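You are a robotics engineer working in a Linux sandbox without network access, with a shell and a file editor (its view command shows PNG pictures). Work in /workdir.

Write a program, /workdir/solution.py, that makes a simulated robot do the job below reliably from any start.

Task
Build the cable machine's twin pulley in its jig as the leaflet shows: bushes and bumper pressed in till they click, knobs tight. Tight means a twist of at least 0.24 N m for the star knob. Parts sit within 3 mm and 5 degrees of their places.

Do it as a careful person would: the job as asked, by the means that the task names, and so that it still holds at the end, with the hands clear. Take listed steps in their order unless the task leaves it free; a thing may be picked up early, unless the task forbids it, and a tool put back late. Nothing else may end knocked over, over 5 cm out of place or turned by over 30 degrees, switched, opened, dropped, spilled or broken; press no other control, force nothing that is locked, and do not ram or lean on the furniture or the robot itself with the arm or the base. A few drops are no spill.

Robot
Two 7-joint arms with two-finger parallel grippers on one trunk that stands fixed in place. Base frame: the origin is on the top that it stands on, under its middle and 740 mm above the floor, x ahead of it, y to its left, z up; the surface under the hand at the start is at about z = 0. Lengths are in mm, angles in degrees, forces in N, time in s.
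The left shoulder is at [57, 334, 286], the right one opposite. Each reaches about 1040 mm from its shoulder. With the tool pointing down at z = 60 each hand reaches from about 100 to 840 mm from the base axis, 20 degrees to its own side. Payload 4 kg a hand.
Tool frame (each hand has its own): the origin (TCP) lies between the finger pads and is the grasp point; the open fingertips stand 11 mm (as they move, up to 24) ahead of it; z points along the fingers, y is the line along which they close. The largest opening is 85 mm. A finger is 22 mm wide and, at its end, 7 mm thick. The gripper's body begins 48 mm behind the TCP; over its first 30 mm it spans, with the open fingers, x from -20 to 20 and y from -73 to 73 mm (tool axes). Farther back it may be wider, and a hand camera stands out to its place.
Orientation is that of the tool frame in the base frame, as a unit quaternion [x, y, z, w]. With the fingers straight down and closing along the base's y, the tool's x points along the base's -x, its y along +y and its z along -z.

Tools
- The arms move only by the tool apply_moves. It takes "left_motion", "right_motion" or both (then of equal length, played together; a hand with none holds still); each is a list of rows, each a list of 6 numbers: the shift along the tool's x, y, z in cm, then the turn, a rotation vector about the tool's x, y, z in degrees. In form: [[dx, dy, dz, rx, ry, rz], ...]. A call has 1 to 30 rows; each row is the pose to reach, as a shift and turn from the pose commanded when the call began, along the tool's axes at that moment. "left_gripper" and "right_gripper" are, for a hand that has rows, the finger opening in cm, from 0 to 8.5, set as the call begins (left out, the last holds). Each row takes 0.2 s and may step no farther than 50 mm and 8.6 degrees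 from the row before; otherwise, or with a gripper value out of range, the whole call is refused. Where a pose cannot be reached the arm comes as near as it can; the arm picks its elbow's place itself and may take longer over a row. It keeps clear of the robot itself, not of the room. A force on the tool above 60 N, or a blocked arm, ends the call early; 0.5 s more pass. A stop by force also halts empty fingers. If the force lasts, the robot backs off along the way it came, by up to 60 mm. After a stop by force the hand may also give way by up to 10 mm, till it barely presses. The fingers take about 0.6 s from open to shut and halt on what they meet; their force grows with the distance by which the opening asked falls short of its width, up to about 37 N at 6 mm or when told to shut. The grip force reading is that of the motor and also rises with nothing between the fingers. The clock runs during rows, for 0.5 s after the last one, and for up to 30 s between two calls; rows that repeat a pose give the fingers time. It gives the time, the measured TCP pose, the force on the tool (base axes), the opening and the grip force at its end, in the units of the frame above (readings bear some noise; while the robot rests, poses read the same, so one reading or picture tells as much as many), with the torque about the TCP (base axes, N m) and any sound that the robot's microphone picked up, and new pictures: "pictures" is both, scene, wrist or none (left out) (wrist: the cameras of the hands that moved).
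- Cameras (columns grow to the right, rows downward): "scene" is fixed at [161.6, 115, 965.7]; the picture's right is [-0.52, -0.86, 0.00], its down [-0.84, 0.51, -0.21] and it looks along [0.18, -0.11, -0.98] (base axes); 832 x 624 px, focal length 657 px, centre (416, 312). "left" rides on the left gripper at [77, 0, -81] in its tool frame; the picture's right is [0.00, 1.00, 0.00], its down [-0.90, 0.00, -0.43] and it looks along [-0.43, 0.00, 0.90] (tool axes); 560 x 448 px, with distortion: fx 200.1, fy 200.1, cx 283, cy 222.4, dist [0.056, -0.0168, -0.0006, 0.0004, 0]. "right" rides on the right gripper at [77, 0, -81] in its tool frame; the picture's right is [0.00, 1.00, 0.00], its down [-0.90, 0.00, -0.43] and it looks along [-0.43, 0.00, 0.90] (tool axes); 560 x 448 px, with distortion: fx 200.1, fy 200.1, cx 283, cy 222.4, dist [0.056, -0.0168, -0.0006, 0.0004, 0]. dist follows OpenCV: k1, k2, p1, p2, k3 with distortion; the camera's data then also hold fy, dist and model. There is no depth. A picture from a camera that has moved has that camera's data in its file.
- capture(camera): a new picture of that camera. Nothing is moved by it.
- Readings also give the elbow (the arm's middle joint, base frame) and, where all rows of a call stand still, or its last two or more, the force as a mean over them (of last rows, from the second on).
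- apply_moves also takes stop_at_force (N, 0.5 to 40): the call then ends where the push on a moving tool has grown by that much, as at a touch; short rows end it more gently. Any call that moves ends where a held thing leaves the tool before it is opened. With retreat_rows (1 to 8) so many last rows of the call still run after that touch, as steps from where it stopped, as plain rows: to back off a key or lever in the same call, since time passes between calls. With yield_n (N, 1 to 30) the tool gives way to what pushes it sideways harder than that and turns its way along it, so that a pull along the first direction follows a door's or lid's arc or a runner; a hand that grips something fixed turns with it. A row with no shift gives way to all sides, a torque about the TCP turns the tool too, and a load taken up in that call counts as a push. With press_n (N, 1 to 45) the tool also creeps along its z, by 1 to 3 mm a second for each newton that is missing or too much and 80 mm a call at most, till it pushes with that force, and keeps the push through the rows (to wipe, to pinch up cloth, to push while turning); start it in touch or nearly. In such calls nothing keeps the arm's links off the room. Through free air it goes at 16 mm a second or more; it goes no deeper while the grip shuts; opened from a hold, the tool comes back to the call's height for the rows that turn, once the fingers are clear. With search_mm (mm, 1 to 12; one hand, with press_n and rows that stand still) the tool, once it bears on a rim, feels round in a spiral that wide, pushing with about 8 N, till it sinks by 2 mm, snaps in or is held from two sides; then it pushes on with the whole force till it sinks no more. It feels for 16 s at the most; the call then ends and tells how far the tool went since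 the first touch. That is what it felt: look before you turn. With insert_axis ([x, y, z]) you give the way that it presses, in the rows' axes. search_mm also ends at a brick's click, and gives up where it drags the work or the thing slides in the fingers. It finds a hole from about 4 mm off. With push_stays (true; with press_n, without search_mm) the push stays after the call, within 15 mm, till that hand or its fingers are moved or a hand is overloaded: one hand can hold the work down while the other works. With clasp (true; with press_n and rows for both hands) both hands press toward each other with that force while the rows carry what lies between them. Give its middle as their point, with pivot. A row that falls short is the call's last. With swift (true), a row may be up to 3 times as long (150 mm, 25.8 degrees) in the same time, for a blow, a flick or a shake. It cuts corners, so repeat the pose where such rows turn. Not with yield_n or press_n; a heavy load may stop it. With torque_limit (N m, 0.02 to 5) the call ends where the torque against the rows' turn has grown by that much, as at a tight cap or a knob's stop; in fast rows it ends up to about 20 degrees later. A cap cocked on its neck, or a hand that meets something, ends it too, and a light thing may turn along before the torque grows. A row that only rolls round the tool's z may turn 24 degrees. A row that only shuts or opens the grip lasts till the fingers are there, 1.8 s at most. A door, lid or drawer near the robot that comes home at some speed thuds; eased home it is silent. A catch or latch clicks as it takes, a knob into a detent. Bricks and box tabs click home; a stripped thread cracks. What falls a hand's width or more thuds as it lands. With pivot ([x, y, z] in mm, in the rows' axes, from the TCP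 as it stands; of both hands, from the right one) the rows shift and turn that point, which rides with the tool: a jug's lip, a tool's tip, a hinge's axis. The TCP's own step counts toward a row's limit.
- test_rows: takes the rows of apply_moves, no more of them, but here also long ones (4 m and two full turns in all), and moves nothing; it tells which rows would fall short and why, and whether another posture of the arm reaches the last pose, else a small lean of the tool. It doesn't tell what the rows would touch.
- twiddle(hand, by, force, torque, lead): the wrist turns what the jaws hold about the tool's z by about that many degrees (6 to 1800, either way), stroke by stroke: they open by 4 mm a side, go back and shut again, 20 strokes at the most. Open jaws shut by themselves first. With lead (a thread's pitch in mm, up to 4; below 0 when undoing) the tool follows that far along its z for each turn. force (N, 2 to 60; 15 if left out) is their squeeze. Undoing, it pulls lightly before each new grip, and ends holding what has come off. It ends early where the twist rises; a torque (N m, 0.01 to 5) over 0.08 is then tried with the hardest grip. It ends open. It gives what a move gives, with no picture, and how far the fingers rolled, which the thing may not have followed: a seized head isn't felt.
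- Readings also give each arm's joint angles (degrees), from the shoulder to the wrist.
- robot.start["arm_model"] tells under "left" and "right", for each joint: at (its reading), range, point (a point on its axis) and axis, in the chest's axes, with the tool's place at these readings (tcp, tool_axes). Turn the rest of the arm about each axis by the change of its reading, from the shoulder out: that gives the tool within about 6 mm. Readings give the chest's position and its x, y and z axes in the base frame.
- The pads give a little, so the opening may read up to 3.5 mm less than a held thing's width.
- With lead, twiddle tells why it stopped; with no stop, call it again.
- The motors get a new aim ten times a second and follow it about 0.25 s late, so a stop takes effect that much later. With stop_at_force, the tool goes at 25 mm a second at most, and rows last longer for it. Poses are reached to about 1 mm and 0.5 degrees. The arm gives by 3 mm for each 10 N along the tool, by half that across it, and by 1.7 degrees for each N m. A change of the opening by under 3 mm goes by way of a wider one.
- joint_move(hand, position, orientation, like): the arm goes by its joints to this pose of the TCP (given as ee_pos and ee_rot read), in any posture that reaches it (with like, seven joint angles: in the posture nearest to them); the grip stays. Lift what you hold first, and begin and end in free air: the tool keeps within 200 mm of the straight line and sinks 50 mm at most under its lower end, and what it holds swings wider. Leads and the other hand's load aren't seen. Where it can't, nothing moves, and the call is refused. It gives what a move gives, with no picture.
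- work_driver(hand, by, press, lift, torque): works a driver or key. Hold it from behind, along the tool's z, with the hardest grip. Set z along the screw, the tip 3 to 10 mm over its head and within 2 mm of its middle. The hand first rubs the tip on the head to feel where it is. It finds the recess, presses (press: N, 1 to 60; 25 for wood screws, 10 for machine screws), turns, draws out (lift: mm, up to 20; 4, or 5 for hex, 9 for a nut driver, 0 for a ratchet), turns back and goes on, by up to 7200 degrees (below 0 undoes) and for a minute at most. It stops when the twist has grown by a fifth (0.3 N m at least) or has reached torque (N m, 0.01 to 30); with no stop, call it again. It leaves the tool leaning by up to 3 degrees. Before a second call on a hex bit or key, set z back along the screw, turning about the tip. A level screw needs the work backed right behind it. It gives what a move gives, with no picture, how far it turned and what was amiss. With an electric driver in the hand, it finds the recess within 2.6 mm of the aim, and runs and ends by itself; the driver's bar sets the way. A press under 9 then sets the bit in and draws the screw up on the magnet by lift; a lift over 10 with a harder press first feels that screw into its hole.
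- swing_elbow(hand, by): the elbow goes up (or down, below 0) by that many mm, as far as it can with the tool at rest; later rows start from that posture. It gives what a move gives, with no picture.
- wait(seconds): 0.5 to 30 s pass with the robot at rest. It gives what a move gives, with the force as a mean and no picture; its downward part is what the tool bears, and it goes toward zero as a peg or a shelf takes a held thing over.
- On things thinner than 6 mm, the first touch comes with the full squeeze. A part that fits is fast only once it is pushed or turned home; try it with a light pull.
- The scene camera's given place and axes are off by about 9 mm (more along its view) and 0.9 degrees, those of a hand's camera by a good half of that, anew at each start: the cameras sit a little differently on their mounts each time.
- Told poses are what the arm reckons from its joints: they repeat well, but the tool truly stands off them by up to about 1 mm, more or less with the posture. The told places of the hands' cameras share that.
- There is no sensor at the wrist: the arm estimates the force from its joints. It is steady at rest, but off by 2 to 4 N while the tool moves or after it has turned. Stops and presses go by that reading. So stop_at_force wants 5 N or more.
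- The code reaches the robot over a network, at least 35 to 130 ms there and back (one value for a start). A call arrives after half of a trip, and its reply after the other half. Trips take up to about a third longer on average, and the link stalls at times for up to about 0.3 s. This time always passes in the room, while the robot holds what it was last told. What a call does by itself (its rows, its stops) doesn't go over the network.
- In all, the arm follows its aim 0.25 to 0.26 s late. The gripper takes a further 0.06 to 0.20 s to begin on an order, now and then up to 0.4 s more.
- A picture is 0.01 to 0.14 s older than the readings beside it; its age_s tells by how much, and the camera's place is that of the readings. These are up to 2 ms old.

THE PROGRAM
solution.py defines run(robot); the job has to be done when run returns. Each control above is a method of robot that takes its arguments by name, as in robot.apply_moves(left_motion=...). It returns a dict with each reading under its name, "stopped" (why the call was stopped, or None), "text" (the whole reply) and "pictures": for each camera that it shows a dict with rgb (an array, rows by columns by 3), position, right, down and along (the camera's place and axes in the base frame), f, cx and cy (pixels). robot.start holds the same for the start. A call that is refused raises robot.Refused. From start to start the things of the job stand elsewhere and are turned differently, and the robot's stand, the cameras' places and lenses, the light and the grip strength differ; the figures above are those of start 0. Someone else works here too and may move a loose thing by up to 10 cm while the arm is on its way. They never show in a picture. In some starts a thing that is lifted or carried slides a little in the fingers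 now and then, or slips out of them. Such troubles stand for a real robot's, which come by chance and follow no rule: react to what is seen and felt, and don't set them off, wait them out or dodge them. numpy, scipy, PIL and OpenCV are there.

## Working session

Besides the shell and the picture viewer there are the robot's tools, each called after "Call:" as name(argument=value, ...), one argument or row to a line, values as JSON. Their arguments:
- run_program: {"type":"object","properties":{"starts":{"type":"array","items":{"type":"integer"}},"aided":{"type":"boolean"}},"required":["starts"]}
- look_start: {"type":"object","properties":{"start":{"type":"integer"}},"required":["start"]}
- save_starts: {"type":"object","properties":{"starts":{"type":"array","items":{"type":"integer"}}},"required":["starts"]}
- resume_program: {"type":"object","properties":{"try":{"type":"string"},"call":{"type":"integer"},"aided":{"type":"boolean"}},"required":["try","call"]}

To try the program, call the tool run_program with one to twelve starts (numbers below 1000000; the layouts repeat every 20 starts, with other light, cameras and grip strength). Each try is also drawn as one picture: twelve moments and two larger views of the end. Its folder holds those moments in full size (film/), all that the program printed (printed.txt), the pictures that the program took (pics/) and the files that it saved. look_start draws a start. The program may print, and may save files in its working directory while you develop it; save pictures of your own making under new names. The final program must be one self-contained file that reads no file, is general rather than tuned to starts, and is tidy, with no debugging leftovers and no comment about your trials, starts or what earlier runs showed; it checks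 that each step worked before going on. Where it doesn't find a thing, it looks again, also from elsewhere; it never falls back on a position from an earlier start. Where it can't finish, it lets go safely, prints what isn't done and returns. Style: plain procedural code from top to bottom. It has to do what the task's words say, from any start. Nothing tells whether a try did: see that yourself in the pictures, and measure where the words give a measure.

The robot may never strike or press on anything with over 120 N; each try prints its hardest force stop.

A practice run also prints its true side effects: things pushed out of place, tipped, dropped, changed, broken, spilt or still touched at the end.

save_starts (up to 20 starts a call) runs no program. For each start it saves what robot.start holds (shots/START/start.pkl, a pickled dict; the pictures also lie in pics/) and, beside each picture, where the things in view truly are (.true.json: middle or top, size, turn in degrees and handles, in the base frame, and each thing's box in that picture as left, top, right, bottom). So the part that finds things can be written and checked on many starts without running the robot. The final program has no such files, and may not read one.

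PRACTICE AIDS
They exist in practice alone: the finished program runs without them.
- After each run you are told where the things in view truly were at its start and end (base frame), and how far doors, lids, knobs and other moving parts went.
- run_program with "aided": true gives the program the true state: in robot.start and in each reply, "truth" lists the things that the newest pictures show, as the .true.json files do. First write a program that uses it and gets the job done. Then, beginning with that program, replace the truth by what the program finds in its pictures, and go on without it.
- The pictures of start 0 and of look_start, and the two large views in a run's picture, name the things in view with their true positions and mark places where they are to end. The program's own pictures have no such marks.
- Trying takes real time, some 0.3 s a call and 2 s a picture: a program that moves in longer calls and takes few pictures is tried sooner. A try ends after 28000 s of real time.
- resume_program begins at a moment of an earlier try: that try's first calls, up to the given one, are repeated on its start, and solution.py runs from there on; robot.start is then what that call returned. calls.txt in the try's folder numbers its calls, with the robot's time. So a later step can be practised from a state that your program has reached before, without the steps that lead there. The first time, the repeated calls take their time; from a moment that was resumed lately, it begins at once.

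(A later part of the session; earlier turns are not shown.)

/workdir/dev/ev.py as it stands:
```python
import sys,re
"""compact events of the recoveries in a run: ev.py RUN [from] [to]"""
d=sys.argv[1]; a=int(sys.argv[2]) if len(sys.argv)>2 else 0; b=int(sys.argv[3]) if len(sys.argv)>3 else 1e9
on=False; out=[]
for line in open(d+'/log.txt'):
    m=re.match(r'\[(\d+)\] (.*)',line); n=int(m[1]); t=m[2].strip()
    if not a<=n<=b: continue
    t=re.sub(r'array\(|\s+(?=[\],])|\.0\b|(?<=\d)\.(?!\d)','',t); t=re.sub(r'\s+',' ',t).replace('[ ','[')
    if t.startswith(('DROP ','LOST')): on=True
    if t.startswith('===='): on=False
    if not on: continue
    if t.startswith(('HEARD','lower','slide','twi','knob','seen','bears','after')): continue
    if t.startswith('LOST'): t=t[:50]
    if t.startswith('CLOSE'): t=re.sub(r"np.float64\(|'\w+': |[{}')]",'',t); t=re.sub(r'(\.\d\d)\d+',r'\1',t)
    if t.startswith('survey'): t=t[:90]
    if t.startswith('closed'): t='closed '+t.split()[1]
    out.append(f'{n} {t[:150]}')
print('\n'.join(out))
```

Call:
run_program(
  starts=[11,12,13,14,15,16,17,18],
  aided=true,
)

```text
start 11: the program ran to its end; ended at 1021 s after 596 calls; force stops 0; side effects: none; picture: runs/028_start11/film.png
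truly, at the start (base frame, mm): short spacer middle [544.0, 79.0, 5.0], turned -20.0 degrees; pulley wheel middle [153.0, 238.0, 10.0], turned 23.0 degrees; cable guard middle [254.0, 29.0, 20.0], turned -166.0 degrees; short spacer middle [317.0, -255.0, 5.0], turned 44.0 degrees; pulley wheel middle [157.0, -10.0, 10.0], turned 19.0 degrees; cable guard middle [455.0, -214.0, 20.0], turned -40.0 degrees; long spacer middle [333.0, -153.0, 20.0], turned -114.0 degrees; cover plate middle [486.0, 60.0, 15.0], turned -90.0 degrees; brass bush middle [511.0, 297.0, 14.0], turned -72.0 degrees; star knob middle [270.0, 247.0, 9.0], turned -80.0 degrees; brass bush middle [270.0, -195.0, 14.0], turned 53.0 degrees; star knob middle [276.0, -71.0, 9.0], turned -123.0 degrees; rubber bumper middle [292.0, 73.0, 9.0], turned 136.0 degrees; worn valve middle [406.0, -370.0, 24.0], turned -90.0 degrees; tap leaflet middle [565.0, -460.0, 133.0], turned -90.0 degrees; tap lever middle [323.0, -310.0, 9.0], turned -90.0 degrees
truly, at the end (base frame, mm): pulley wheel middle [376.0, 106.0, 30.0], turned 50.0 degrees; cable guard middle [376.0, -30.0, 30.0], turned -42.0 degrees; pulley wheel middle [376.0, 14.0, 30.0], turned 70.0 degrees; cable guard middle [455.0, -214.0, 20.0], turned -40.0 degrees; long spacer middle [376.0, 61.0, 30.0], turned -124.0 degrees; cover plate middle [486.0, 60.0, 15.0], turned -90.0 degrees; brass bush middle [376.0, 106.0, 35.0], turned -162.0 degrees; star knob middle [270.0, 247.0, 9.0], turned -80.0 degrees; brass bush middle [376.0, 14.0, 35.0], turned -94.0 degrees; star knob middle [276.0, -71.0, 9.0], turned -123.0 degrees; rubber bumper middle [292.0, 73.0, 9.0], turned 136.0 degrees; tap lever middle [323.0, -310.0, 9.0], turned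 -90.0 degrees; tap bonnet middle [246.0, -310.0, 21.0], turned -90.0 degrees; worn valve middle [406.0, -370.0, 24.0], turned -90.0 degrees; valve spring middle [326.0, -370.0, 11.0], turned -90.0 degrees; pulley frame middle [376.0, 60.0, 38.0], turned -90.0 degrees
Stopped: experiment over.
Not fitted: guard, guard, cover, knob, knob, bumper.

start 12: the program ran to its end; ended at 2128 s after 1201 calls; force stops 0; side effects: none; picture: runs/028_start12/film.png
truly, at the start (base frame, mm): short spacer middle [460.0, 143.0, 5.0], turned 93.0 degrees; pulley wheel middle [322.0, 143.0, 10.0], turned -59.0 degrees; cable guard middle [237.0, 221.0, 20.0], turned -61.0 degrees; short spacer middle [229.0, -199.0, 5.0], turned 14.0 degrees; pulley wheel middle [127.0, -3.0, 10.0], turned -145.0 degrees; cable guard middle [75.0, -237.0, 20.0], turned -157.0 degrees; long spacer middle [379.0, -18.0, 20.0], turned 52.0 degrees; cover plate middle [436.0, -90.0, 15.0], turned -90.0 degrees; brass bush middle [95.0, 74.0, 14.0], turned 106.0 degrees; star knob middle [221.0, -20.0, 9.0], turned 25.0 degrees; brass bush middle [157.0, -160.0, 14.0], turned -156.0 degrees; star knob middle [476.0, -338.0, 9.0], turned 145.0 degrees; rubber bumper middle [239.0, 173.0, 9.0], turned -51.0 degrees; locker eight key middle [414.0, 290.0, 6.0], turned -92.0 degrees; locker ten key middle [324.0, 290.0, 6.0], turned -85.0 degrees; pulley leaflet middle [627.0, -59.0, 133.0], turned -89.0 degrees
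truly, at the end (base frame, mm): pulley wheel middle [326.0, -44.0, 30.0], turned -53.0 degrees; cable guard middle [326.0, 1.0, 29.0], turned 143.0 degrees; pulley wheel middle [325.0, -136.0, 30.0], turned 161.0 degrees; cover plate middle [326.0, -91.0, 51.0], turned -90.0 degrees; star knob middle [326.0, -44.0, 63.0], turned -167.0 degrees; star knob middle [326.0, -136.0, 63.0], turned 90.0 degrees; rubber bumper middle [239.0, 174.0, 9.0], turned -50.0 degrees; locker ten key middle [324.0, 290.0, 6.0], turned -85.0 degrees; locker eight key middle [414.0, 290.0, 6.0], turned -92.0 degrees; pulley frame middle [326.0, -90.0, 38.0], turned -90.0 degrees; locker thirteen key middle [234.0, 290.0, 6.0], turned -86.0 degrees; locker five key middle [324.0, 355.0, 6.0], turned -97.0 degrees; locker six key middle [414.0, 355.0, 6.0], turned -100.0 degrees; locker one key middle [234.0, 356.0, 6.0], turned -79.0 degrees; pulley leaflet middle [627.0, -59.0, 133.0], turned -89.0 degrees; tap lever middle [273.0, -460.0, 9.0], turned -90.0 degrees
Stopped: experiment over.
Not fitted: knob, bumper.

start 13: the program ran to its end; ended at 937 s after 562 calls; force stops 0; side effects: none; picture: runs/028_start13/film.png
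truly, at the start (base frame, mm): short spacer middle [304.0, 197.0, 5.0], turned 21.0 degrees; pulley wheel middle [395.0, 304.0, 10.0], turned 1.0 degrees; cable guard middle [342.0, 382.0, 20.0], turned 15.0 degrees; pulley wheel middle [266.0, -210.0, 10.0], turned -31.0 degrees; long spacer middle [300.0, -65.0, 20.0], turned -73.0 degrees; cover plate middle [486.0, 60.0, 15.0], turned -90.0 degrees; brass bush middle [552.0, 321.0, 14.0], turned 175.0 degrees; star knob middle [291.0, 116.0, 9.0], turned -21.0 degrees; brass bush middle [419.0, -232.0, 14.0], turned -93.0 degrees; star knob middle [281.0, 341.0, 9.0], turned -145.0 degrees; rubber bumper middle [279.0, 26.0, 9.0], turned 102.0 degrees; pulley leaflet middle [650.0, 16.0, 133.0], turned -95.0 degrees; tap lever middle [323.0, -310.0, 9.0], turned -90.0 degrees; pulley frame middle [376.0, 60.0, 38.0], turned -90.0 degrees; worn valve middle [406.0, -370.0, 24.0], turned -90.0 degrees; tap bonnet middle [246.0, -310.0, 21.0], turned -90.0 degrees
truly, at the end (base frame, mm): pulley wheel middle [375.0, 106.0, 30.0], turned 2.0 degrees; cable guard middle [375.0, 152.0, 30.0], turned -81.0 degrees; pulley wheel middle [375.0, 14.0, 30.0], turned -43.0 degrees; cable guard middle [375.0, -31.0, 30.0], turned 169.0 degrees; long spacer middle [376.0, 60.0, 30.0], turned -74.0 degrees; cover plate middle [486.0, 60.0, 15.0], turned -90.0 degrees; brass bush middle [375.0, 106.0, 35.0], turned 81.0 degrees; star knob middle [291.0, 116.0, 9.0], turned -21.0 degrees; brass bush middle [375.0, 14.0, 35.0], turned -119.0 degrees; star knob middle [281.0, 341.0, 9.0], turned -145.0 degrees; rubber bumper middle [278.0, 25.0, 9.0], turned 102.0 degrees; tap lever middle [323.0, -310.0, 9.0], turned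 -90.0 degrees; tap bonnet middle [246.0, -310.0, 21.0], turned -90.0 degrees; worn valve middle [406.0, -370.0, 24.0], turned -90.0 degrees; pulley frame middle [376.0, 60.0, 38.0], turned -90.0 degrees; valve spring middle [326.0, -370.0, 11.0], turned -90.0 degrees
Stopped: experiment over.
Not fitted: guard, cover, knob, knob, bumper.

start 14: the program ran to its end; ended at 1825 s after 1082 calls; force stops 0; side effects: none; picture: runs/028_start14/film.png
truly, at the start (base frame, mm): short spacer middle [268.0, -111.0, 5.0], turned 107.0 degrees; pulley wheel middle [259.0, 264.0, 10.0], turned 49.0 degrees; cable guard middle [165.0, 177.0, 20.0], turned -45.0 degrees; short spacer middle [238.0, -60.0, 5.0], turned 29.0 degrees; pulley wheel middle [275.0, 35.0, 10.0], turned -176.0 degrees; cable guard middle [331.0, -299.0, 20.0], turned -27.0 degrees; long spacer middle [404.0, 260.0, 20.0], turned 119.0 degrees; cover plate middle [486.0, -40.0, 15.0], turned -90.0 degrees; brass bush middle [447.0, 190.0, 14.0], turned -74.0 degrees; star knob middle [267.0, -181.0, 9.0], turned 11.0 degrees; brass bush middle [481.0, -299.0, 14.0], turned -178.0 degrees; star knob middle [378.0, 150.0, 9.0], turned 147.0 degrees; rubber bumper middle [69.0, -156.0, 9.0], turned 60.0 degrees; pulley leaflet middle [652.0, 24.0, 133.0], turned -94.0 degrees; pulley frame middle [376.0, -40.0, 38.0], turned -90.0 degrees; locker eight key middle [464.0, 340.0, 6.0], turned -92.0 degrees
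truly, at the end (base frame, mm): pulley wheel middle [376.0, 6.0, 30.0], turned 53.0 degrees; cable guard middle [376.0, 51.0, 29.0], turned 1.0 degrees; pulley wheel middle [376.0, -86.0, 30.0], turned -175.0 degrees; cover plate middle [376.0, -40.0, 51.0], turned -90.0 degrees; star knob middle [376.0, -86.0, 63.0], turned -107.0 degrees; star knob middle [376.0, 6.0, 63.0], turned 105.0 degrees; rubber bumper middle [376.0, -40.0, 64.0], turned 124.0 degrees; locker ten key middle [374.0, 340.0, 6.0], turned -85.0 degrees; locker thirteen key middle [284.0, 340.0, 6.0], turned -86.0 degrees; pulley frame middle [376.0, -40.0, 38.0], turned -90.0 degrees; locker eight key middle [464.0, 340.0, 6.0], turned -92.0 degrees; tap lever middle [323.0, -410.0, 9.0], turned -90.0 degrees; locker five key middle [374.0, 405.0, 6.0], turned -97.0 degrees; locker one key middle [284.0, 406.0, 6.0], turned -79.0 degrees; tap bonnet middle [246.0, -410.0, 21.0], turned -90.0 degrees; locker six key middle [464.0, 405.0, 6.0], turned -100.0 degrees
Stopped: experiment over.
Not fitted: bumper.

start 15: the program ran to its end; ended at 2125 s after 1145 calls; force stops 0; side effects: none; picture: runs/028_start15/film.png
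truly, at the start (base frame, mm): short spacer middle [332.0, 167.0, 5.0], turned -5.0 degrees; pulley wheel middle [200.0, 241.0, 10.0], turned 149.0 degrees; cable guard middle [396.0, 250.0, 20.0], turned 17.0 degrees; short spacer middle [177.0, -5.0, 5.0], turned 51.0 degrees; pulley wheel middle [201.0, -262.0, 10.0], turned -52.0 degrees; cable guard middle [132.0, -254.0, 20.0], turned -52.0 degrees; long spacer middle [62.0, 73.0, 20.0], turned -129.0 degrees; cover plate middle [386.0, -40.0, 15.0], turned -90.0 degrees; brass bush middle [273.0, 161.0, 14.0], turned -176.0 degrees; star knob middle [150.0, 140.0, 9.0], turned -144.0 degrees; brass bush middle [128.0, 20.0, 14.0], turned -120.0 degrees; star knob middle [312.0, -273.0, 9.0], turned -76.0 degrees; rubber bumper middle [317.0, -402.0, 9.0], turned -48.0 degrees; pulley leaflet middle [531.0, -96.0, 133.0], turned -89.0 degrees; tap leaflet middle [465.0, -560.0, 133.0], turned -90.0 degrees; locker eight key middle [364.0, 340.0, 6.0], turned -92.0 degrees
truly, at the end (base frame, mm): pulley wheel middle [276.0, 7.0, 30.0], turned 173.0 degrees; pulley wheel middle [276.0, -85.0, 30.0], turned -4.0 degrees; cable guard middle [276.0, -130.0, 29.0], turned -168.0 degrees; cover plate middle [276.0, -40.0, 51.0], turned -90.0 degrees; star knob middle [276.0, 7.0, 63.0], turned -143.0 degrees; star knob middle [276.0, -85.0, 63.0], turned -122.0 degrees; rubber bumper middle [276.0, -39.0, 64.0], turned -61.0 degrees; pulley leaflet middle [531.0, -96.0, 133.0], turned -89.0 degrees; locker eight key middle [364.0, 340.0, 6.0], turned -92.0 degrees; locker ten key middle [274.0, 340.0, 6.0], turned -85.0 degrees; pulley frame middle [276.0, -39.0, 38.0], turned -90.0 degrees; locker five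 key middle [274.0, 405.0, 6.0], turned -97.0 degrees; tap lever middle [223.0, -410.0, 9.0], turned -90.0 degrees; worn valve middle [306.0, -470.0, 24.0], turned -90.0 degrees; tap bonnet middle [146.0, -410.0, 21.0], turned -90.0 degrees
Stopped: experiment over.
Not fitted: bumper.

start 16: the program ran to its end; ended at 1541 s after 843 calls; force stops 0; side effects: none; picture: runs/028_start16/film.png
truly, at the start (base frame, mm): short spacer middle [307.0, 268.0, 5.0], turned -5.0 degrees; pulley wheel middle [221.0, -12.0, 10.0], turned 151.0 degrees; cable guard middle [543.0, -65.0, 20.0], turned 133.0 degrees; short spacer middle [469.0, -157.0, 5.0], turned -68.0 degrees; pulley wheel middle [84.0, -123.0, 10.0], turned -1.0 degrees; cable guard middle [256.0, -294.0, 20.0], turned 90.0 degrees; long spacer middle [373.0, 204.0, 20.0], turned 147.0 degrees; cover plate middle [486.0, 10.0, 15.0], turned -90.0 degrees; brass bush middle [189.0, 242.0, 14.0], turned -27.0 degrees; star knob middle [226.0, -90.0, 9.0], turned -19.0 degrees; brass bush middle [207.0, 109.0, 14.0], turned 0.0 degrees; star knob middle [362.0, -180.0, 9.0], turned -26.0 degrees; rubber bumper middle [250.0, -148.0, 9.0], turned -173.0 degrees; worn valve middle [406.0, -420.0, 24.0], turned -90.0 degrees; tap lever middle [323.0, -360.0, 9.0], turned -90.0 degrees; tap leaflet middle [565.0, -510.0, 133.0], turned -90.0 degrees
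truly, at the end (base frame, mm): pulley wheel middle [376.0, -36.0, 30.0], turned -121.0 degrees; cable guard middle [376.0, -81.0, 29.0], turned 114.0 degrees; pulley wheel middle [376.0, 56.0, 30.0], turned -63.0 degrees; cable guard middle [376.0, 101.0, 30.0], turned 87.0 degrees; long spacer middle [376.0, 10.0, 30.0], turned 148.0 degrees; cover plate middle [376.0, 10.0, 51.0], turned -90.0 degrees; star knob middle [564.0, -144.0, 9.0], turned -113.0 degrees; star knob middle [376.0, -36.0, 63.0], turned -68.0 degrees; rubber bumper middle [250.0, -148.0, 9.0], turned -173.0 degrees; tap lever middle [323.0, -360.0, 9.0], turned -90.0 degrees; tap bonnet middle [246.0, -360.0, 21.0], turned -90.0 degrees; locker ten key middle [374.0, 390.0, 6.0], turned -85.0 degrees; locker thirteen key middle [284.0, 390.0, 6.0], turned -86.0 degrees; worn valve middle [406.0, -420.0, 24.0], turned -90.0 degrees; valve spring middle [326.0, -420.0, 11.0], turned -90.0 degrees; pulley frame middle [376.0, 10.0, 38.0], turned -90.0 degrees
Stopped: no way to reach the knob.
Not fitted: knob, bumper.

start 17: the program ran to its end; ended at 2028 s after 1127 calls; force stops 0; side effects: none; picture: runs/028_start17/film.png
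truly, at the start (base frame, mm): short spacer middle [260.0, 12.0, 5.0], turned 64.0 degrees; pulley wheel middle [196.0, 364.0, 10.0], turned 129.0 degrees; cable guard middle [418.0, 193.0, 20.0], turned -41.0 degrees; short spacer middle [270.0, -159.0, 5.0], turned 120.0 degrees; pulley wheel middle [492.0, -162.0, 10.0], turned -168.0 degrees; cable guard middle [166.0, 45.0, 20.0], turned 22.0 degrees; long spacer middle [135.0, 111.0, 20.0], turned -159.0 degrees; cover plate middle [486.0, 60.0, 15.0], turned -90.0 degrees; brass bush middle [262.0, 158.0, 14.0], turned 52.0 degrees; star knob middle [301.0, 96.0, 9.0], turned 87.0 degrees; brass bush middle [313.0, -84.0, 14.0], turned -145.0 degrees; star knob middle [77.0, 168.0, 9.0], turned 28.0 degrees; rubber bumper middle [230.0, -105.0, 9.0], turned 74.0 degrees; tap leaflet middle [565.0, -460.0, 133.0], turned -90.0 degrees; worn valve middle [406.0, -370.0, 24.0], turned -90.0 degrees; tap lever middle [323.0, -310.0, 9.0], turned -90.0 degrees
truly, at the end (base frame, mm): pulley wheel middle [376.0, 106.0, 30.0], turned 126.0 degrees; pulley wheel middle [376.0, 14.0, 30.0], turned -26.0 degrees; cable guard middle [376.0, -31.0, 29.0], turned 23.0 degrees; cover plate middle [376.0, 59.0, 51.0], turned -90.0 degrees; star knob middle [376.0, 14.0, 63.0], turned 125.0 degrees; star knob middle [376.0, 106.0, 63.0], turned 47.0 degrees; rubber bumper middle [376.0, 60.0, 64.0], turned -36.0 degrees; tap lever middle [323.0, -310.0, 9.0], turned -90.0 degrees; tap bonnet middle [246.0, -310.0, 21.0], turned -90.0 degrees; worn valve middle [406.0, -370.0, 24.0], turned -90.0 degrees; pulley frame middle [376.0, 60.0, 38.0], turned -90.0 degrees; valve spring middle [326.0, -370.0, 11.0], turned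 -90.0 degrees; new valve middle [246.0, -370.0, 24.0], turned -90.0 degrees; pulley leaflet middle [665.0, 178.0, 133.0], turned -85.0 degrees; tap leaflet middle [565.0, -460.0, 133.0], turned -90.0 degrees; locker ten key middle [374.0, 440.0, 6.0], turned -85.0 degrees
Stopped: experiment over.
Not fitted: bumper.

start 18: the program ran to its end; ended at 2517 s after 1447 calls; force stops 0; side effects: none; picture: runs/028_start18/film.png
truly, at the start (base frame, mm): short spacer middle [271.0, 206.0, 5.0], turned 109.0 degrees; pulley wheel middle [242.0, 282.0, 10.0], turned 45.0 degrees; cable guard middle [184.0, 106.0, 20.0], turned 51.0 degrees; short spacer middle [128.0, -63.0, 5.0], turned 109.0 degrees; pulley wheel middle [183.0, -165.0, 10.0], turned 165.0 degrees; cable guard middle [355.0, -155.0, 20.0], turned -162.0 degrees; long spacer middle [182.0, -37.0, 20.0], turned 124.0 degrees; cover plate middle [386.0, 10.0, 15.0], turned -90.0 degrees; brass bush middle [341.0, 162.0, 14.0], turned -143.0 degrees; star knob middle [11.0, -87.0, 9.0], turned -144.0 degrees; brass bush middle [170.0, -313.0, 14.0], turned -88.0 degrees; star knob middle [149.0, 15.0, 9.0], turned -159.0 degrees; rubber bumper middle [312.0, -225.0, 9.0], turned 103.0 degrees; tap leaflet middle [465.0, -510.0, 133.0], turned -90.0 degrees; pulley leaflet middle [553.0, 64.0, 133.0], turned -89.0 degrees; pulley frame middle [276.0, 10.0, 38.0], turned -90.0 degrees
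truly, at the end (base frame, mm): pulley wheel middle [277.0, 56.0, 30.0], turned -172.0 degrees; cable guard middle [276.0, -81.0, 29.0], turned 53.0 degrees; pulley wheel middle [276.0, -36.0, 30.0], turned 132.0 degrees; cover plate middle [277.0, 10.0, 51.0], turned -90.0 degrees; star knob middle [276.0, 56.0, 63.0], turned 147.0 degrees; star knob middle [276.0, -36.0, 63.0], turned -54.0 degrees; rubber bumper middle [187.0, -143.0, 11.0], turned 149.0 degrees; pulley leaflet middle [553.0, 64.0, 133.0], turned -89.0 degrees; locker eight key middle [364.0, 390.0, 6.0], turned -92.0 degrees; tap lever middle [223.0, -360.0, 9.0], turned -90.0 degrees; locker ten key middle [274.0, 390.0, 6.0], turned -85.0 degrees; worn valve middle [306.0, -420.0, 24.0], turned -90.0 degrees; tap leaflet middle [465.0, -510.0, 133.0], turned -90.0 degrees; pulley frame middle [276.0, 10.0, 38.0], turned -90.0 degrees; valve spring middle [226.0, -420.0, 11.0], turned -90.0 degrees; locker six key middle [364.0, 455.0, 6.0], turned -100.0 degrees
Stopped: the bumper can't be picked up.
Not fitted: bumper.
```

```bash
cd /workdir; sed -n '/==== knob 46/,$p' runs/028_start16/log.txt | cut -c1-200 | tail; python3 dev/ev.py runs/028_start18 900 | grep -v survey | cut -c1-120 | head -70
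```

```text
[794] ==== knob 46.0 1444.7
[797] plan left [226.  -89.   26.7  89.8   0. ] 48.0 2
[799] look knob [226. -89.] [226.4 -90.8] 0.89
[806] closed 31.1 [226.  -90.4  26.9  90.2  -0.2] [ 0.5 -0.  26.9] ([225.0, -90.0, 9.0], [0.0, 18.0], 1, -19.0)
[811] LOST knob [500.6 -86.7 118.6  90.2   0.1] time_s: 1467.3 | left_ee_pos: [500.0, -86.5, 117.6] | left_ee_rot: [0.708, -0.706, -0.003, 0.004] | left_ft_force: [0.6, 0.4, 0.8] | left_mean force: [0
[812] DROP knob [500.7 -86.3] ([564.0, -144.0, 9.0], [0.0, 18.0], 0, -113.0)
[827] survey ['knob'] [[561.0, -143.0], [565.0, -143.0], [434.0, -495.0], [55.0, -278.0], [-65.0, 256.0], [-47.0, -466.0], [547.0, 605.0]]
[840] CLOSE 3 [ 561.3 -142.8] 0 11 {'kind': 'knob', 'place': array([ 563.4, -143. ]), 'floor': 0, 'axis': array([0., 0., 1.]), 'standing': True, 'score': 0.5401205025881611}
[840]   TRUE knob [([564.0, -144.0, 9.0], [0.0, 18.0], 0, -113.0), ([376.0, -36.0, 63.0], [54.0, 72.0], 0, -68.0)] FOUND
1049 LOST bumper [270 5.2 117.9 90.3 -0.1] time_s: 1951
1050 DROP bumper [270 6.2] ([204, -115, 9], [0, 18], 180, -125)
1078 CLOSE 3 [206.9 -114] 0 12 bumper, [204.2, -116.4], 0, [-0, -0, -1], False, 0.70
1078 TRUE bumper [([204, -115, 9], [0, 18], 180, -125)] FOUND
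1080 plan left [191.9 -123.6 28.8 30.1 -30] 37 2
1082 look bumper [204.2 -116.4] [203.2 -116.4] 0.68
1089 closed 20.4
1091 put down [167.2 -149.1 25 195.1 60] 2
1108 CLOSE 3 [186 -144] 0 12 bumper, [185.3, -145.2], 0, [1, 0.2, 0], False, 0.60
1108 TRUE bumper [([185, -144, 11], [-4, 26], 87, 114)] FOUND
1110 plan left [185.3 -145.2 26.5 193.7 0] 37 2
1112 look bumper [185.3 -145.2] [185.3 -145.2] 0.58
1119 closed 21.6
1121 put down [186 -144 26.4 67.1 0] 2
1139 CLOSE 3 [186 -144] 0 12 bumper, [186.3, -144.5], 0, [-0.3, -0.9, 0], False, 0.59
1139 TRUE bumper [([186, -143, 11], [-3, 24], 90, -21)] FOUND
1141 plan left [186.3 -144.5 26.5 71.2 0] 37 2
1143 look bumper [186.3 -144.5] [186.3 -144.5] 0.61
1150 closed 21.6
1152 put down [185.9 -144.3 26.8 67.1 0] 1
1170 CLOSE 3 [186 -144] 0 12 bumper, [186.5, -145], 0, [-0.4, -0.9, 0], False, 0.58
1170 TRUE bumper [([187, -144, 11], [-3, 24], 90, -21)] FOUND
1172 plan left [186.5 -145 26.5 68.4 0] 37 2
1174 look bumper [186.5 -145] [186.5 -145] 0.61
1181 closed 21.2
1183 put down [186 -144.1 26.1 67.1 0] 2
1201 CLOSE 3 [186 -144] 0 12 bumper, [186.6, -144.5], 0, [-0.4, -0.9, 0], False, 0.58
1201 TRUE bumper [([187, -143, 11], [-3, 24], 90, -23)] FOUND
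1203 plan left [186.6 -144.5 26.5 68.4 0] 37 2
1205 look bumper [186.6 -144.5] [186.6 -144.5] 0.61
1212 closed 21.2
1214 put down [186.2 -143.5 26.3 67.1 0] 1
1232 CLOSE 3 [186 -144] 0 12 bumper, [186.4, -144.1], 0, [-0.4, -0.9, 0], False, 0.58
1232 TRUE bumper [([187, -143, 11], [-3, 24], 90, -22)] FOUND
1234 plan left [186.4 -144.1 26.5 68.9 0] 37 2
1236 look bumper [186.4 -144.1] [186.4 -144.1] 0.6
1243 closed 21.2
1245 put down [186.1 -143.8 25.9 67.1 0] 1
1263 CLOSE 3 [186 -144] 0 12 bumper, [188, -142.6], 0, [-0.3, -0.9, 0], False, 0.62
1263 TRUE bumper [([188, -142, 11], [-4, 26], 87, -13)] FOUND
1265 plan left [188 -142.6 26.5 70.6 0] 37 2
1267 look bumper [188 -142.6] [188 -142.6] 0.62
1272 closed 21.2
1274 put down [185.9 -144.2 26.7 67.1 0] 1
1289 CLOSE 3 [186 -144] 0 12 bumper, [187.1, -144.9], 0, [-0.4, -0.9, 0], False, 0.59
1289 TRUE bumper [([188, -144, 11], [-3, 24], 90, -22)] FOUND
1291 plan left [187.1 -144.9 26.5 68.4 0] 37 2
1293 look bumper [187.1 -144.9] [187.1 -144.9] 0.63
1300 closed 21.2
1302 put down [186.1 -143.7 26 67.1 0] 2
1320 CLOSE 3 [186 -144] 0 12 bumper, [188.2, -145.1], 0, [-0.4, -0.9, 0], False, 0.60
1320 TRUE bumper [([189, -144, 11], [-4, 26], 87, -15)] FOUND
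1322 plan left [188.2 -145.1 26.5 66.9 0] 37 2
1324 look bumper [188.2 -145.1] [188.2 -145.1] 0.62
1331 closed 21.2
1333 put down [186 -144 26.9 67.1 0] 1
1351 CLOSE 3 [186 -144] 0 12 bumper, [186.5, -144.2], 0, [-0.4, -0.9, 0], False, 0.57
1351 TRUE bumper [([187, -143, 11], [-3, 24], 90, -24)] FOUND
1353 plan left [186.5 -144.2 26.5 68.7 0] 37 2
1355 look bumper [186.5 -144.2] [186.5 -144.2] 0.62
1362 closed 22
1364 put down [186 -144 26.1 67.1 0] 1
1382 CLOSE 3 [186 -144] 0 12 bumper, [184.5, -143.1], 0, [-0.4, -0.9, 0], False, 0.60
1382 TRUE bumper [([185, -142, 11], [-3, 24], 90, 157)] FOUND
1384 plan left [184.5 -143.1 26.5 68.3 0] 37 2
1386 look bumper [184.5 -143.1] [184.5 -143.1] 0.61
1393 closed 21.6
1395 put down [185.8 -144.5 26.9 67.1 0] 1
1413 CLOSE 3 [186 -144] 0 12 bumper, [186.9, -143.2], 0, [-0.4, -0.9, 0], False, 0.60
1413 TRUE bumper [([187, -142, 11], [-4, 26], 87, 149)] FOUND
```

View /workdir/runs/028_start16/film.png

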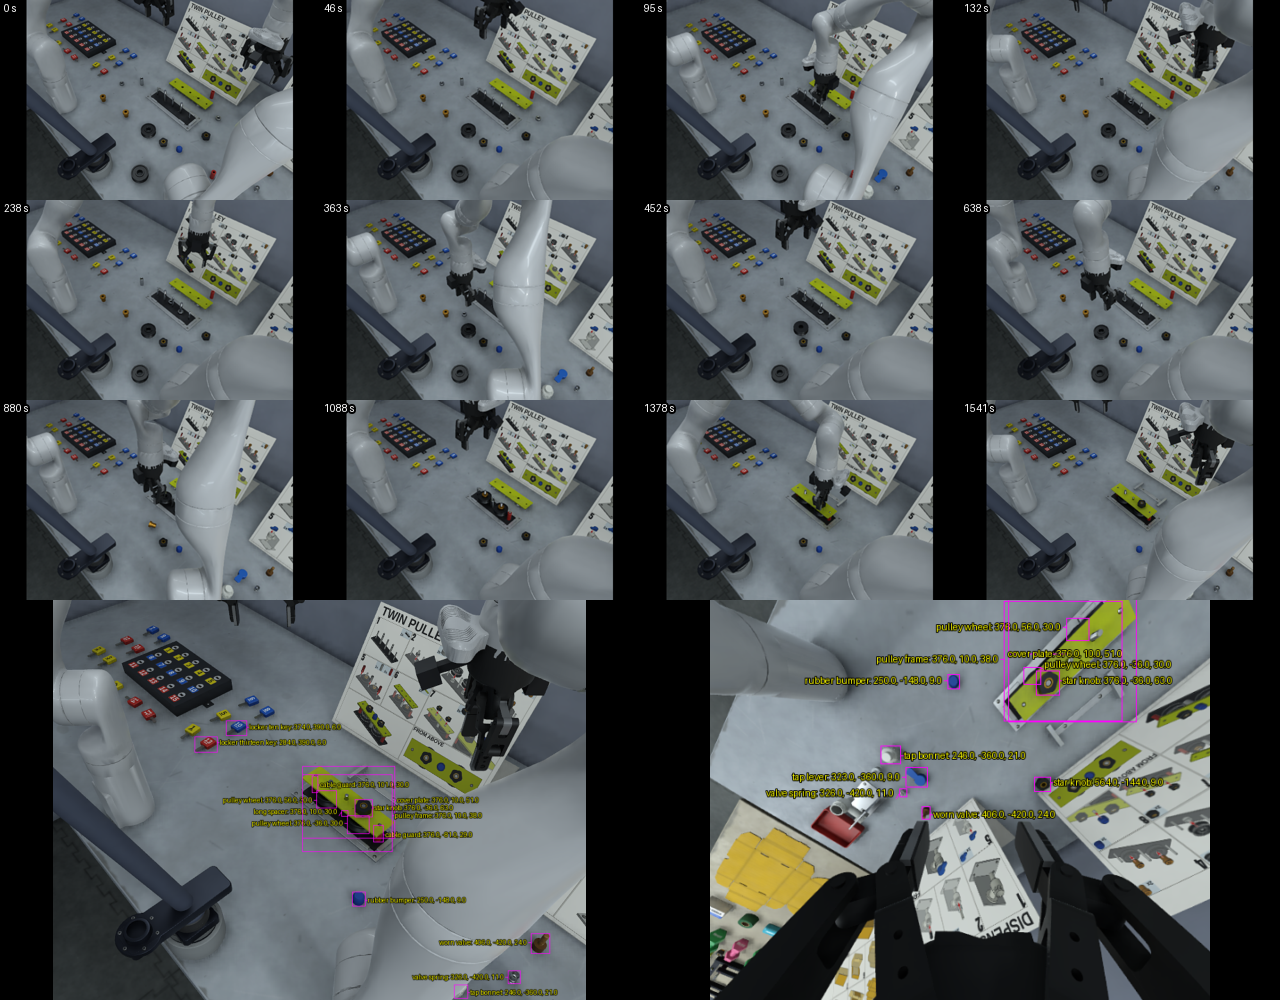

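```bash
cd /workdir; ls; wc -l src/*.py; cat build.sh final.sh; cat src/a_head.py src/b_move.py
```

```text
__pycache__
build.sh
dev
final.sh
pics
runs
shots
solution.py
src
start0
truth.py
v
   72 src/a_head.py
  164 src/b_move.py
   91 src/c_camera.py
  108 src/d_plates.py
  130 src/e_parts.py
  136 src/f_room.py
  122 src/f_search.py
  155 src/g_survey.py
  389 src/h_handle.py
  238 src/i_fit.py
 1605 total
#!/bin/sh
cd /workdir && cat src/*.py dev/rec.py > solution.py && python3 -m py_compile solution.py
#!/bin/sh
# tidy build: src without the log( lines
cd /workdir && cat src/*.py | grep -v '^ *log(' > solution.py && python3 -m py_compile solution.py && grep -nE 'truth|log\(|open\(' solution.py; wc -l solution.py
"""Builds the twin pulley in its jig: spacers, wheels, bushes, tubes, cover, knobs, bumper."""
import cv2
import numpy as np
from scipy import ndimage
from scipy.optimize import least_squares
from scipy.spatial.transform import Rotation

SIDE = {"left": 1, "right": -1}
OTHER = {"left": "right", "right": "left"}
SHOULDER = {"left": np.array([57.0, 334.0, 286.0]), "right": np.array([57.0, -334.0, 286.0])}
CAMERA_MOUNT = np.array([77.0, 0.0, -81.0])
UP = np.array([0.0, 0.0, 1.0])

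PLATE = (212.0, 52.0)                   # length and width of the frame's plate and of the cover
JIG = (248.0, 84.0)
WALL = 380.0                            # how far the bench runs on behind the frame
PLATE_HEIGHTS = {"frame": (5.0, 10.0), "cover": (12.0, 17.0)}
POSTS = {-91.0: 56.0, -46.0: 71.0, 0.0: 64.0, 46.0: 71.0, 91.0: 56.0}     # place along the frame: height of the top
COVER_HOLES = {-91.0: 3.75, -46.0: 5.5, 0.0: 4.5, 46.0: 5.5, 91.0: 3.75}  # place along the cover: radius

# For each kind of part: its height, width and bore; how high on it the fingertips grip; how high its
# foot is when it is let go and when it is fitted; the least shares of its colours; its section from foot to top and the
# round edges that show from above, both as (height, radius); and the zones of its top as
# (inner radius, outer radius, colour). A part with a "tilt" lies with its top that much raised.
PARTS = {
    "short spacer": {"height": 10, "width": 21, "bore": 11, "grip": 2, "release": 10, "seat": 10, "colours": {"grey": 0.4},
                     "section": [(0, 5.5), (0, 10.5), (10, 10.5), (10, 5.5)],
                     "rings": [(10, 10.5), (10, 5.5)],
                     "zones": [(6.5, 9.5, "grey"), (12, 17, "grey")]},
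    "wheel": {"height": 20, "width": 57, "bore": 18, "grip": 3, "release": 20, "seat": 20, "colours": {"dim": 0.4},
              "section": [(0, 9), (0, 28.5), (20, 28.5), (20, 25), (20, 9)],
              "rings": [(20, 28.5), (20, 28.5), (20, 9.0)],
              "zones": [(0, 27, "dim"), (32, 40, "grey")]},
    "bush": {"height": 28, "width": 24, "bore": 10.5, "grip": 10, "release": 33, "seat": 21, "colours": {"brass": 0.4}, "tilt": 10,
             "section": [(0, 5.6), (0, 8.8), (20, 8.8), (20, 12), (28, 12), (28, 5.2)],
             "rings": [(28, 12.0), (28, 5.0)],
             "zones": [(0, 3.5, "dark"), (6.5, 11, "brass")]},
    "long spacer": {"height": 39, "width": 15.5, "bore": 8.5, "grip": 20, "release": 10, "seat": 10, "colours": {"grey": 0.4},
                    "section": [(0, 4.4), (0, 7.5), (39, 7.5), (39, 4.4)],
                    "rings": [(39, 7.5), (39, 4.4), (39, 4.4)],
                    "zones": [(0, 3, "dark"), (5.5, 11, "grey")]},
    "guard": {"height": 39, "width": 15.5, "bore": 7, "grip": 20, "release": 10, "seat": 10, "colours": {"red": 0.4},
              "section": [(0, 3.6), (0, 7.7), (39, 7.7), (39, 3.6)],
              "rings": [(39, 7.7), (39, 3.6)],
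              "zones": [(0, 2.5, "dark"), (4.5, 7, "red")]},
    "knob": {"height": 18, "width": 32, "bore": 10, "grip": 3, "release": 64, "seat": 54, "colours": {"dim": 0.4, "brass": 0.06},
             "section": [(0, 5), (0, 9), (5, 9), (5, 15.5), (18, 15.5), (18, 7.6), (18, 5)],
             "rings": [(18, 7.6), (18, 5.0)],
             "zones": [(0, 3.5, "dark"), (5.5, 7, "brass"), (9.5, 13, "dim")]},
    "bumper": {"height": 18, "width": 21, "bore": 0, "grip": 2.5, "release": 55, "seat": 55, "colours": {"blue": 0.4},
               "section": [(0, 4.2), (0, 10.6), (13, 10.6), (18, 8)],
               "rings": [(18, 8.0), (13, 10.6), (0, 10.6)],
               "zones": [(0, 8, "blue"), (16, 20, "grey")]},
}
COVER = {"height": 5, "width": PLATE[1], "bore": 9, "grip": -9, "release": 49, "seat": 49}

# The leaflet's order: which part goes on the post at which place along the frame.
STEPS = [("short spacer", -46.0), ("short spacer", 46.0), ("wheel", -46.0), ("wheel", 46.0),
         ("bush", -46.0), ("bush", 46.0), ("long spacer", 0.0), ("guard", -91.0), ("guard", 91.0),
         ("cover", 0.0), ("knob", -46.0), ("knob", 46.0), ("bumper", 0.0)]
KNOB_TIGHT = 0.24       # the least twist that counts as tight
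KNOB_TORQUE = 0.35      # the twist aimed at
KNOB_PITCH = 1.5
TURNING_PITCH = -30.0   # a fallen part is grasped at this lean and put down a quarter turn further on

state = {}


def wanted():
    """The kinds of the parts that are still to be fitted, in their order."""
    return [kind for kind, _ in STEPS[state["done"]:]]


# ---------------------------------------------------------------- moving the arms
# A pose is [x, y, z, yaw, pitch]: the tool points down, is turned by yaw about the
# vertical and leans by pitch about the line along which the fingers close.

def about_z(degrees):
    return Rotation.from_euler("z", degrees, degrees=True).as_matrix()


def tool_axes(yaw, pitch=0.0):
    return about_z(yaw) @ np.diag([-1.0, 1.0, -1.0]) @ Rotation.from_euler("y", pitch, degrees=True).as_matrix()


def unit(vectors):
    return vectors / (np.linalg.norm(vectors, axis=-1, keepdims=True) + 1e-12)


def wrap(degrees, period=360.0):
    return (degrees + period / 2) % period - period / 2


def tip_reach(opening):
    """How far the fingertips stand ahead of the TCP at this opening."""
    return np.sqrt(57.1 ** 2 - (opening / 2 - 5.1) ** 2) - 32.3


def call(control, **arguments):
    reply = getattr(state["robot"], control)(**arguments)
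    if "left_ee_pos" in reply:
        state["reply"] = reply
    return reply


def reading(hand, name):
    return state["reply"][f"{hand}_{name}"]


def tool(hand):
    """The measured place and axes of the tool."""
    place = np.array(reading(hand, "ee_pos"), float) + state["offset"][hand]
    return place, Rotation.from_quat(reading(hand, "ee_rot")).as_matrix()


def azimuth(hand, point):
    return np.degrees(np.arctan2(point[1] - SHOULDER[hand][1], point[0] - SHOULDER[hand][0]))


def from_shoulder(hand, point):
    return np.linalg.norm(np.asarray(point)[:2] - SHOULDER[hand][:2])


def pose(hand):
    """The measured pose, with the yaw counted the way the wrist is wound."""
    place, axes = tool(hand)
    yaw = np.degrees(np.arctan2(-axes[0, 1], axes[1, 1]))
    pitch = np.degrees(np.arctan2(axes[2, 0], -axes[2, 2]))
    wound = azimuth(hand, place) + SIDE[hand] * (158 - reading(hand, "joint angles")[6])
    return np.r_[place, wound + wrap(yaw - wound), pitch]


def raised(start, z):
    return np.r_[start[:2], z, start[3:]]


def in_steps(start, path, step, turn=8.0):
    """Cuts a path of poses into steps of at most so many mm and degrees."""
    steps = []
    for goal in path:
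        change = np.asarray(goal, float) - start
        rolls_only = np.linalg.norm(change[:3]) < 1e-6 and abs(change[4]) < 1e-6 and abs(start[4]) < 1e-6
        count = max(np.linalg.norm(change[:3]) / step, np.hypot(*change[3:]) / (2.5 * turn if rolls_only else turn), 1)
        count = int(np.ceil(count - 0.01))
        steps += [start + change * (i + 1) / count for i in range(count)]
        start = start + change
    return steps


def as_rows(hand, poses):
    """Poses in the base frame as rows from where the tool stands."""
    place, axes = tool(hand)
    rows, before = [], np.zeros(3)
    for goal in poses:
        turn = Rotation.from_matrix(axes.T @ tool_axes(goal[3], goal[4])).as_rotvec(degrees=True)
        other_way = turn * (1 - 360 / max(np.linalg.norm(turn), 1e-9))
        before = min((turn, other_way), key=lambda way: np.linalg.norm(way - before))
        rows.append([float(value) for value in np.r_[axes.T @ (goal[:3] - place) / 10, before]])
    return rows


def move(hand, *path, opening=None, step=45.0, turn=8.0, rest=0, **options):
    """Moves along a path of poses; the reply tells whether the call was stopped on the way."""
    steps = in_steps(pose(hand), path, step, turn)
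    steps += steps[-1:] * rest
    if opening is not None:
        options[f"{hand}_gripper"] = float(np.clip(opening, 0, 85)) / 10
    while steps:
        part, steps = steps[:30], steps[30:]
        reply = call("apply_moves", **{f"{hand}_motion": as_rows(hand, part)}, **options)
        if reply["stopped"] or not arrived(hand, part[-1]):
            break
        steps = in_steps(pose(hand), steps, step, turn)
    return reply


def arrived(hand, goal):
    error = np.abs(pose(hand) - goal)
    return error[:3].max() < 6 and max(abs(wrap(error[3])), error[4]) < 3


def travel(hand, *path, **options):
    """Moves through free air; an arm that is held up on the way is given a new posture before its next task."""
    move(hand, *path, **options)
    if not arrived(hand, path[-1]):
        log('NOT ARRIVED', pose(hand), path[-1])
        state["working"] = None
    return arrived(hand, path[-1])


def settle(hand, goal):
    """Takes out what is left over after a long move."""
    for _ in range(3):
        error = np.abs(pose(hand) - goal)
        if error[:2].max() < 0.2 and error[2] < 0.6 and error[3:].max() < 0.2:
            break
        move(hand, goal, rest=1)


def move_both(goals):
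    """Moves both hands at once, each straight to its pose, with the fingers wide open and so out of the cameras' way."""
    starts = {hand: pose(hand) for hand in goals}
    count = max(len(in_steps(starts[hand], [goals[hand]], 45.0)) for hand in goals)
    for first in range(0, count, 30):
        shares = np.arange(first + 1, min(first + 30, count) + 1) / count
        rows = {hand: as_rows(hand, [starts[hand] + (goals[hand] - starts[hand]) * share for share in shares]) for hand in goals}
        call("apply_moves", left_motion=rows["left"], right_motion=rows["right"], left_gripper=8.5, right_gripper=8.5)


def reachable(hand, *path):
    steps = in_steps(pose(hand), path, 150.0, 45.0)
    return "fall short" not in state["robot"].test_rows(**{f"{hand}_motion": as_rows(hand, steps[:30])})["text"]


def take_posture(hand, goal, angles):
    """Goes straight up, clear of all that stands on the bench, then by the joints into a known posture."""
    if pose(hand)[2] < goal[2] - 10:
        move(hand, raised(pose(hand), goal[2]))
    try:
        call("joint_move", hand=hand, position=[float(value) for value in goal[:3]], like=angles,
             orientation=[float(value) for value in Rotation.from_matrix(tool_axes(*goal[3:])).as_quat()])
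    except state["robot"].Refused:
        move(hand, goal)
    if np.linalg.norm(pose(hand)[:3] - goal[:3]) > 30:
        raise RuntimeError(f"the {hand} arm is held up")


def park(hand):
    """Takes the arm out of the other's way."""
    goal = np.array([340.0, SIDE[hand] * 620.0, 365.0, SIDE[hand] * 120.0, 0.0])
    start = pose(hand)
    if np.linalg.norm(start[:3] - goal[:3]) > 20:
        if start[2] < 340:
            move(hand, [min(max(start[0], 330), 380), start[1], 365, start[3], 0])
        take_posture(hand, goal, [-87, 22, -59, 84, 19, 85, 88])
```

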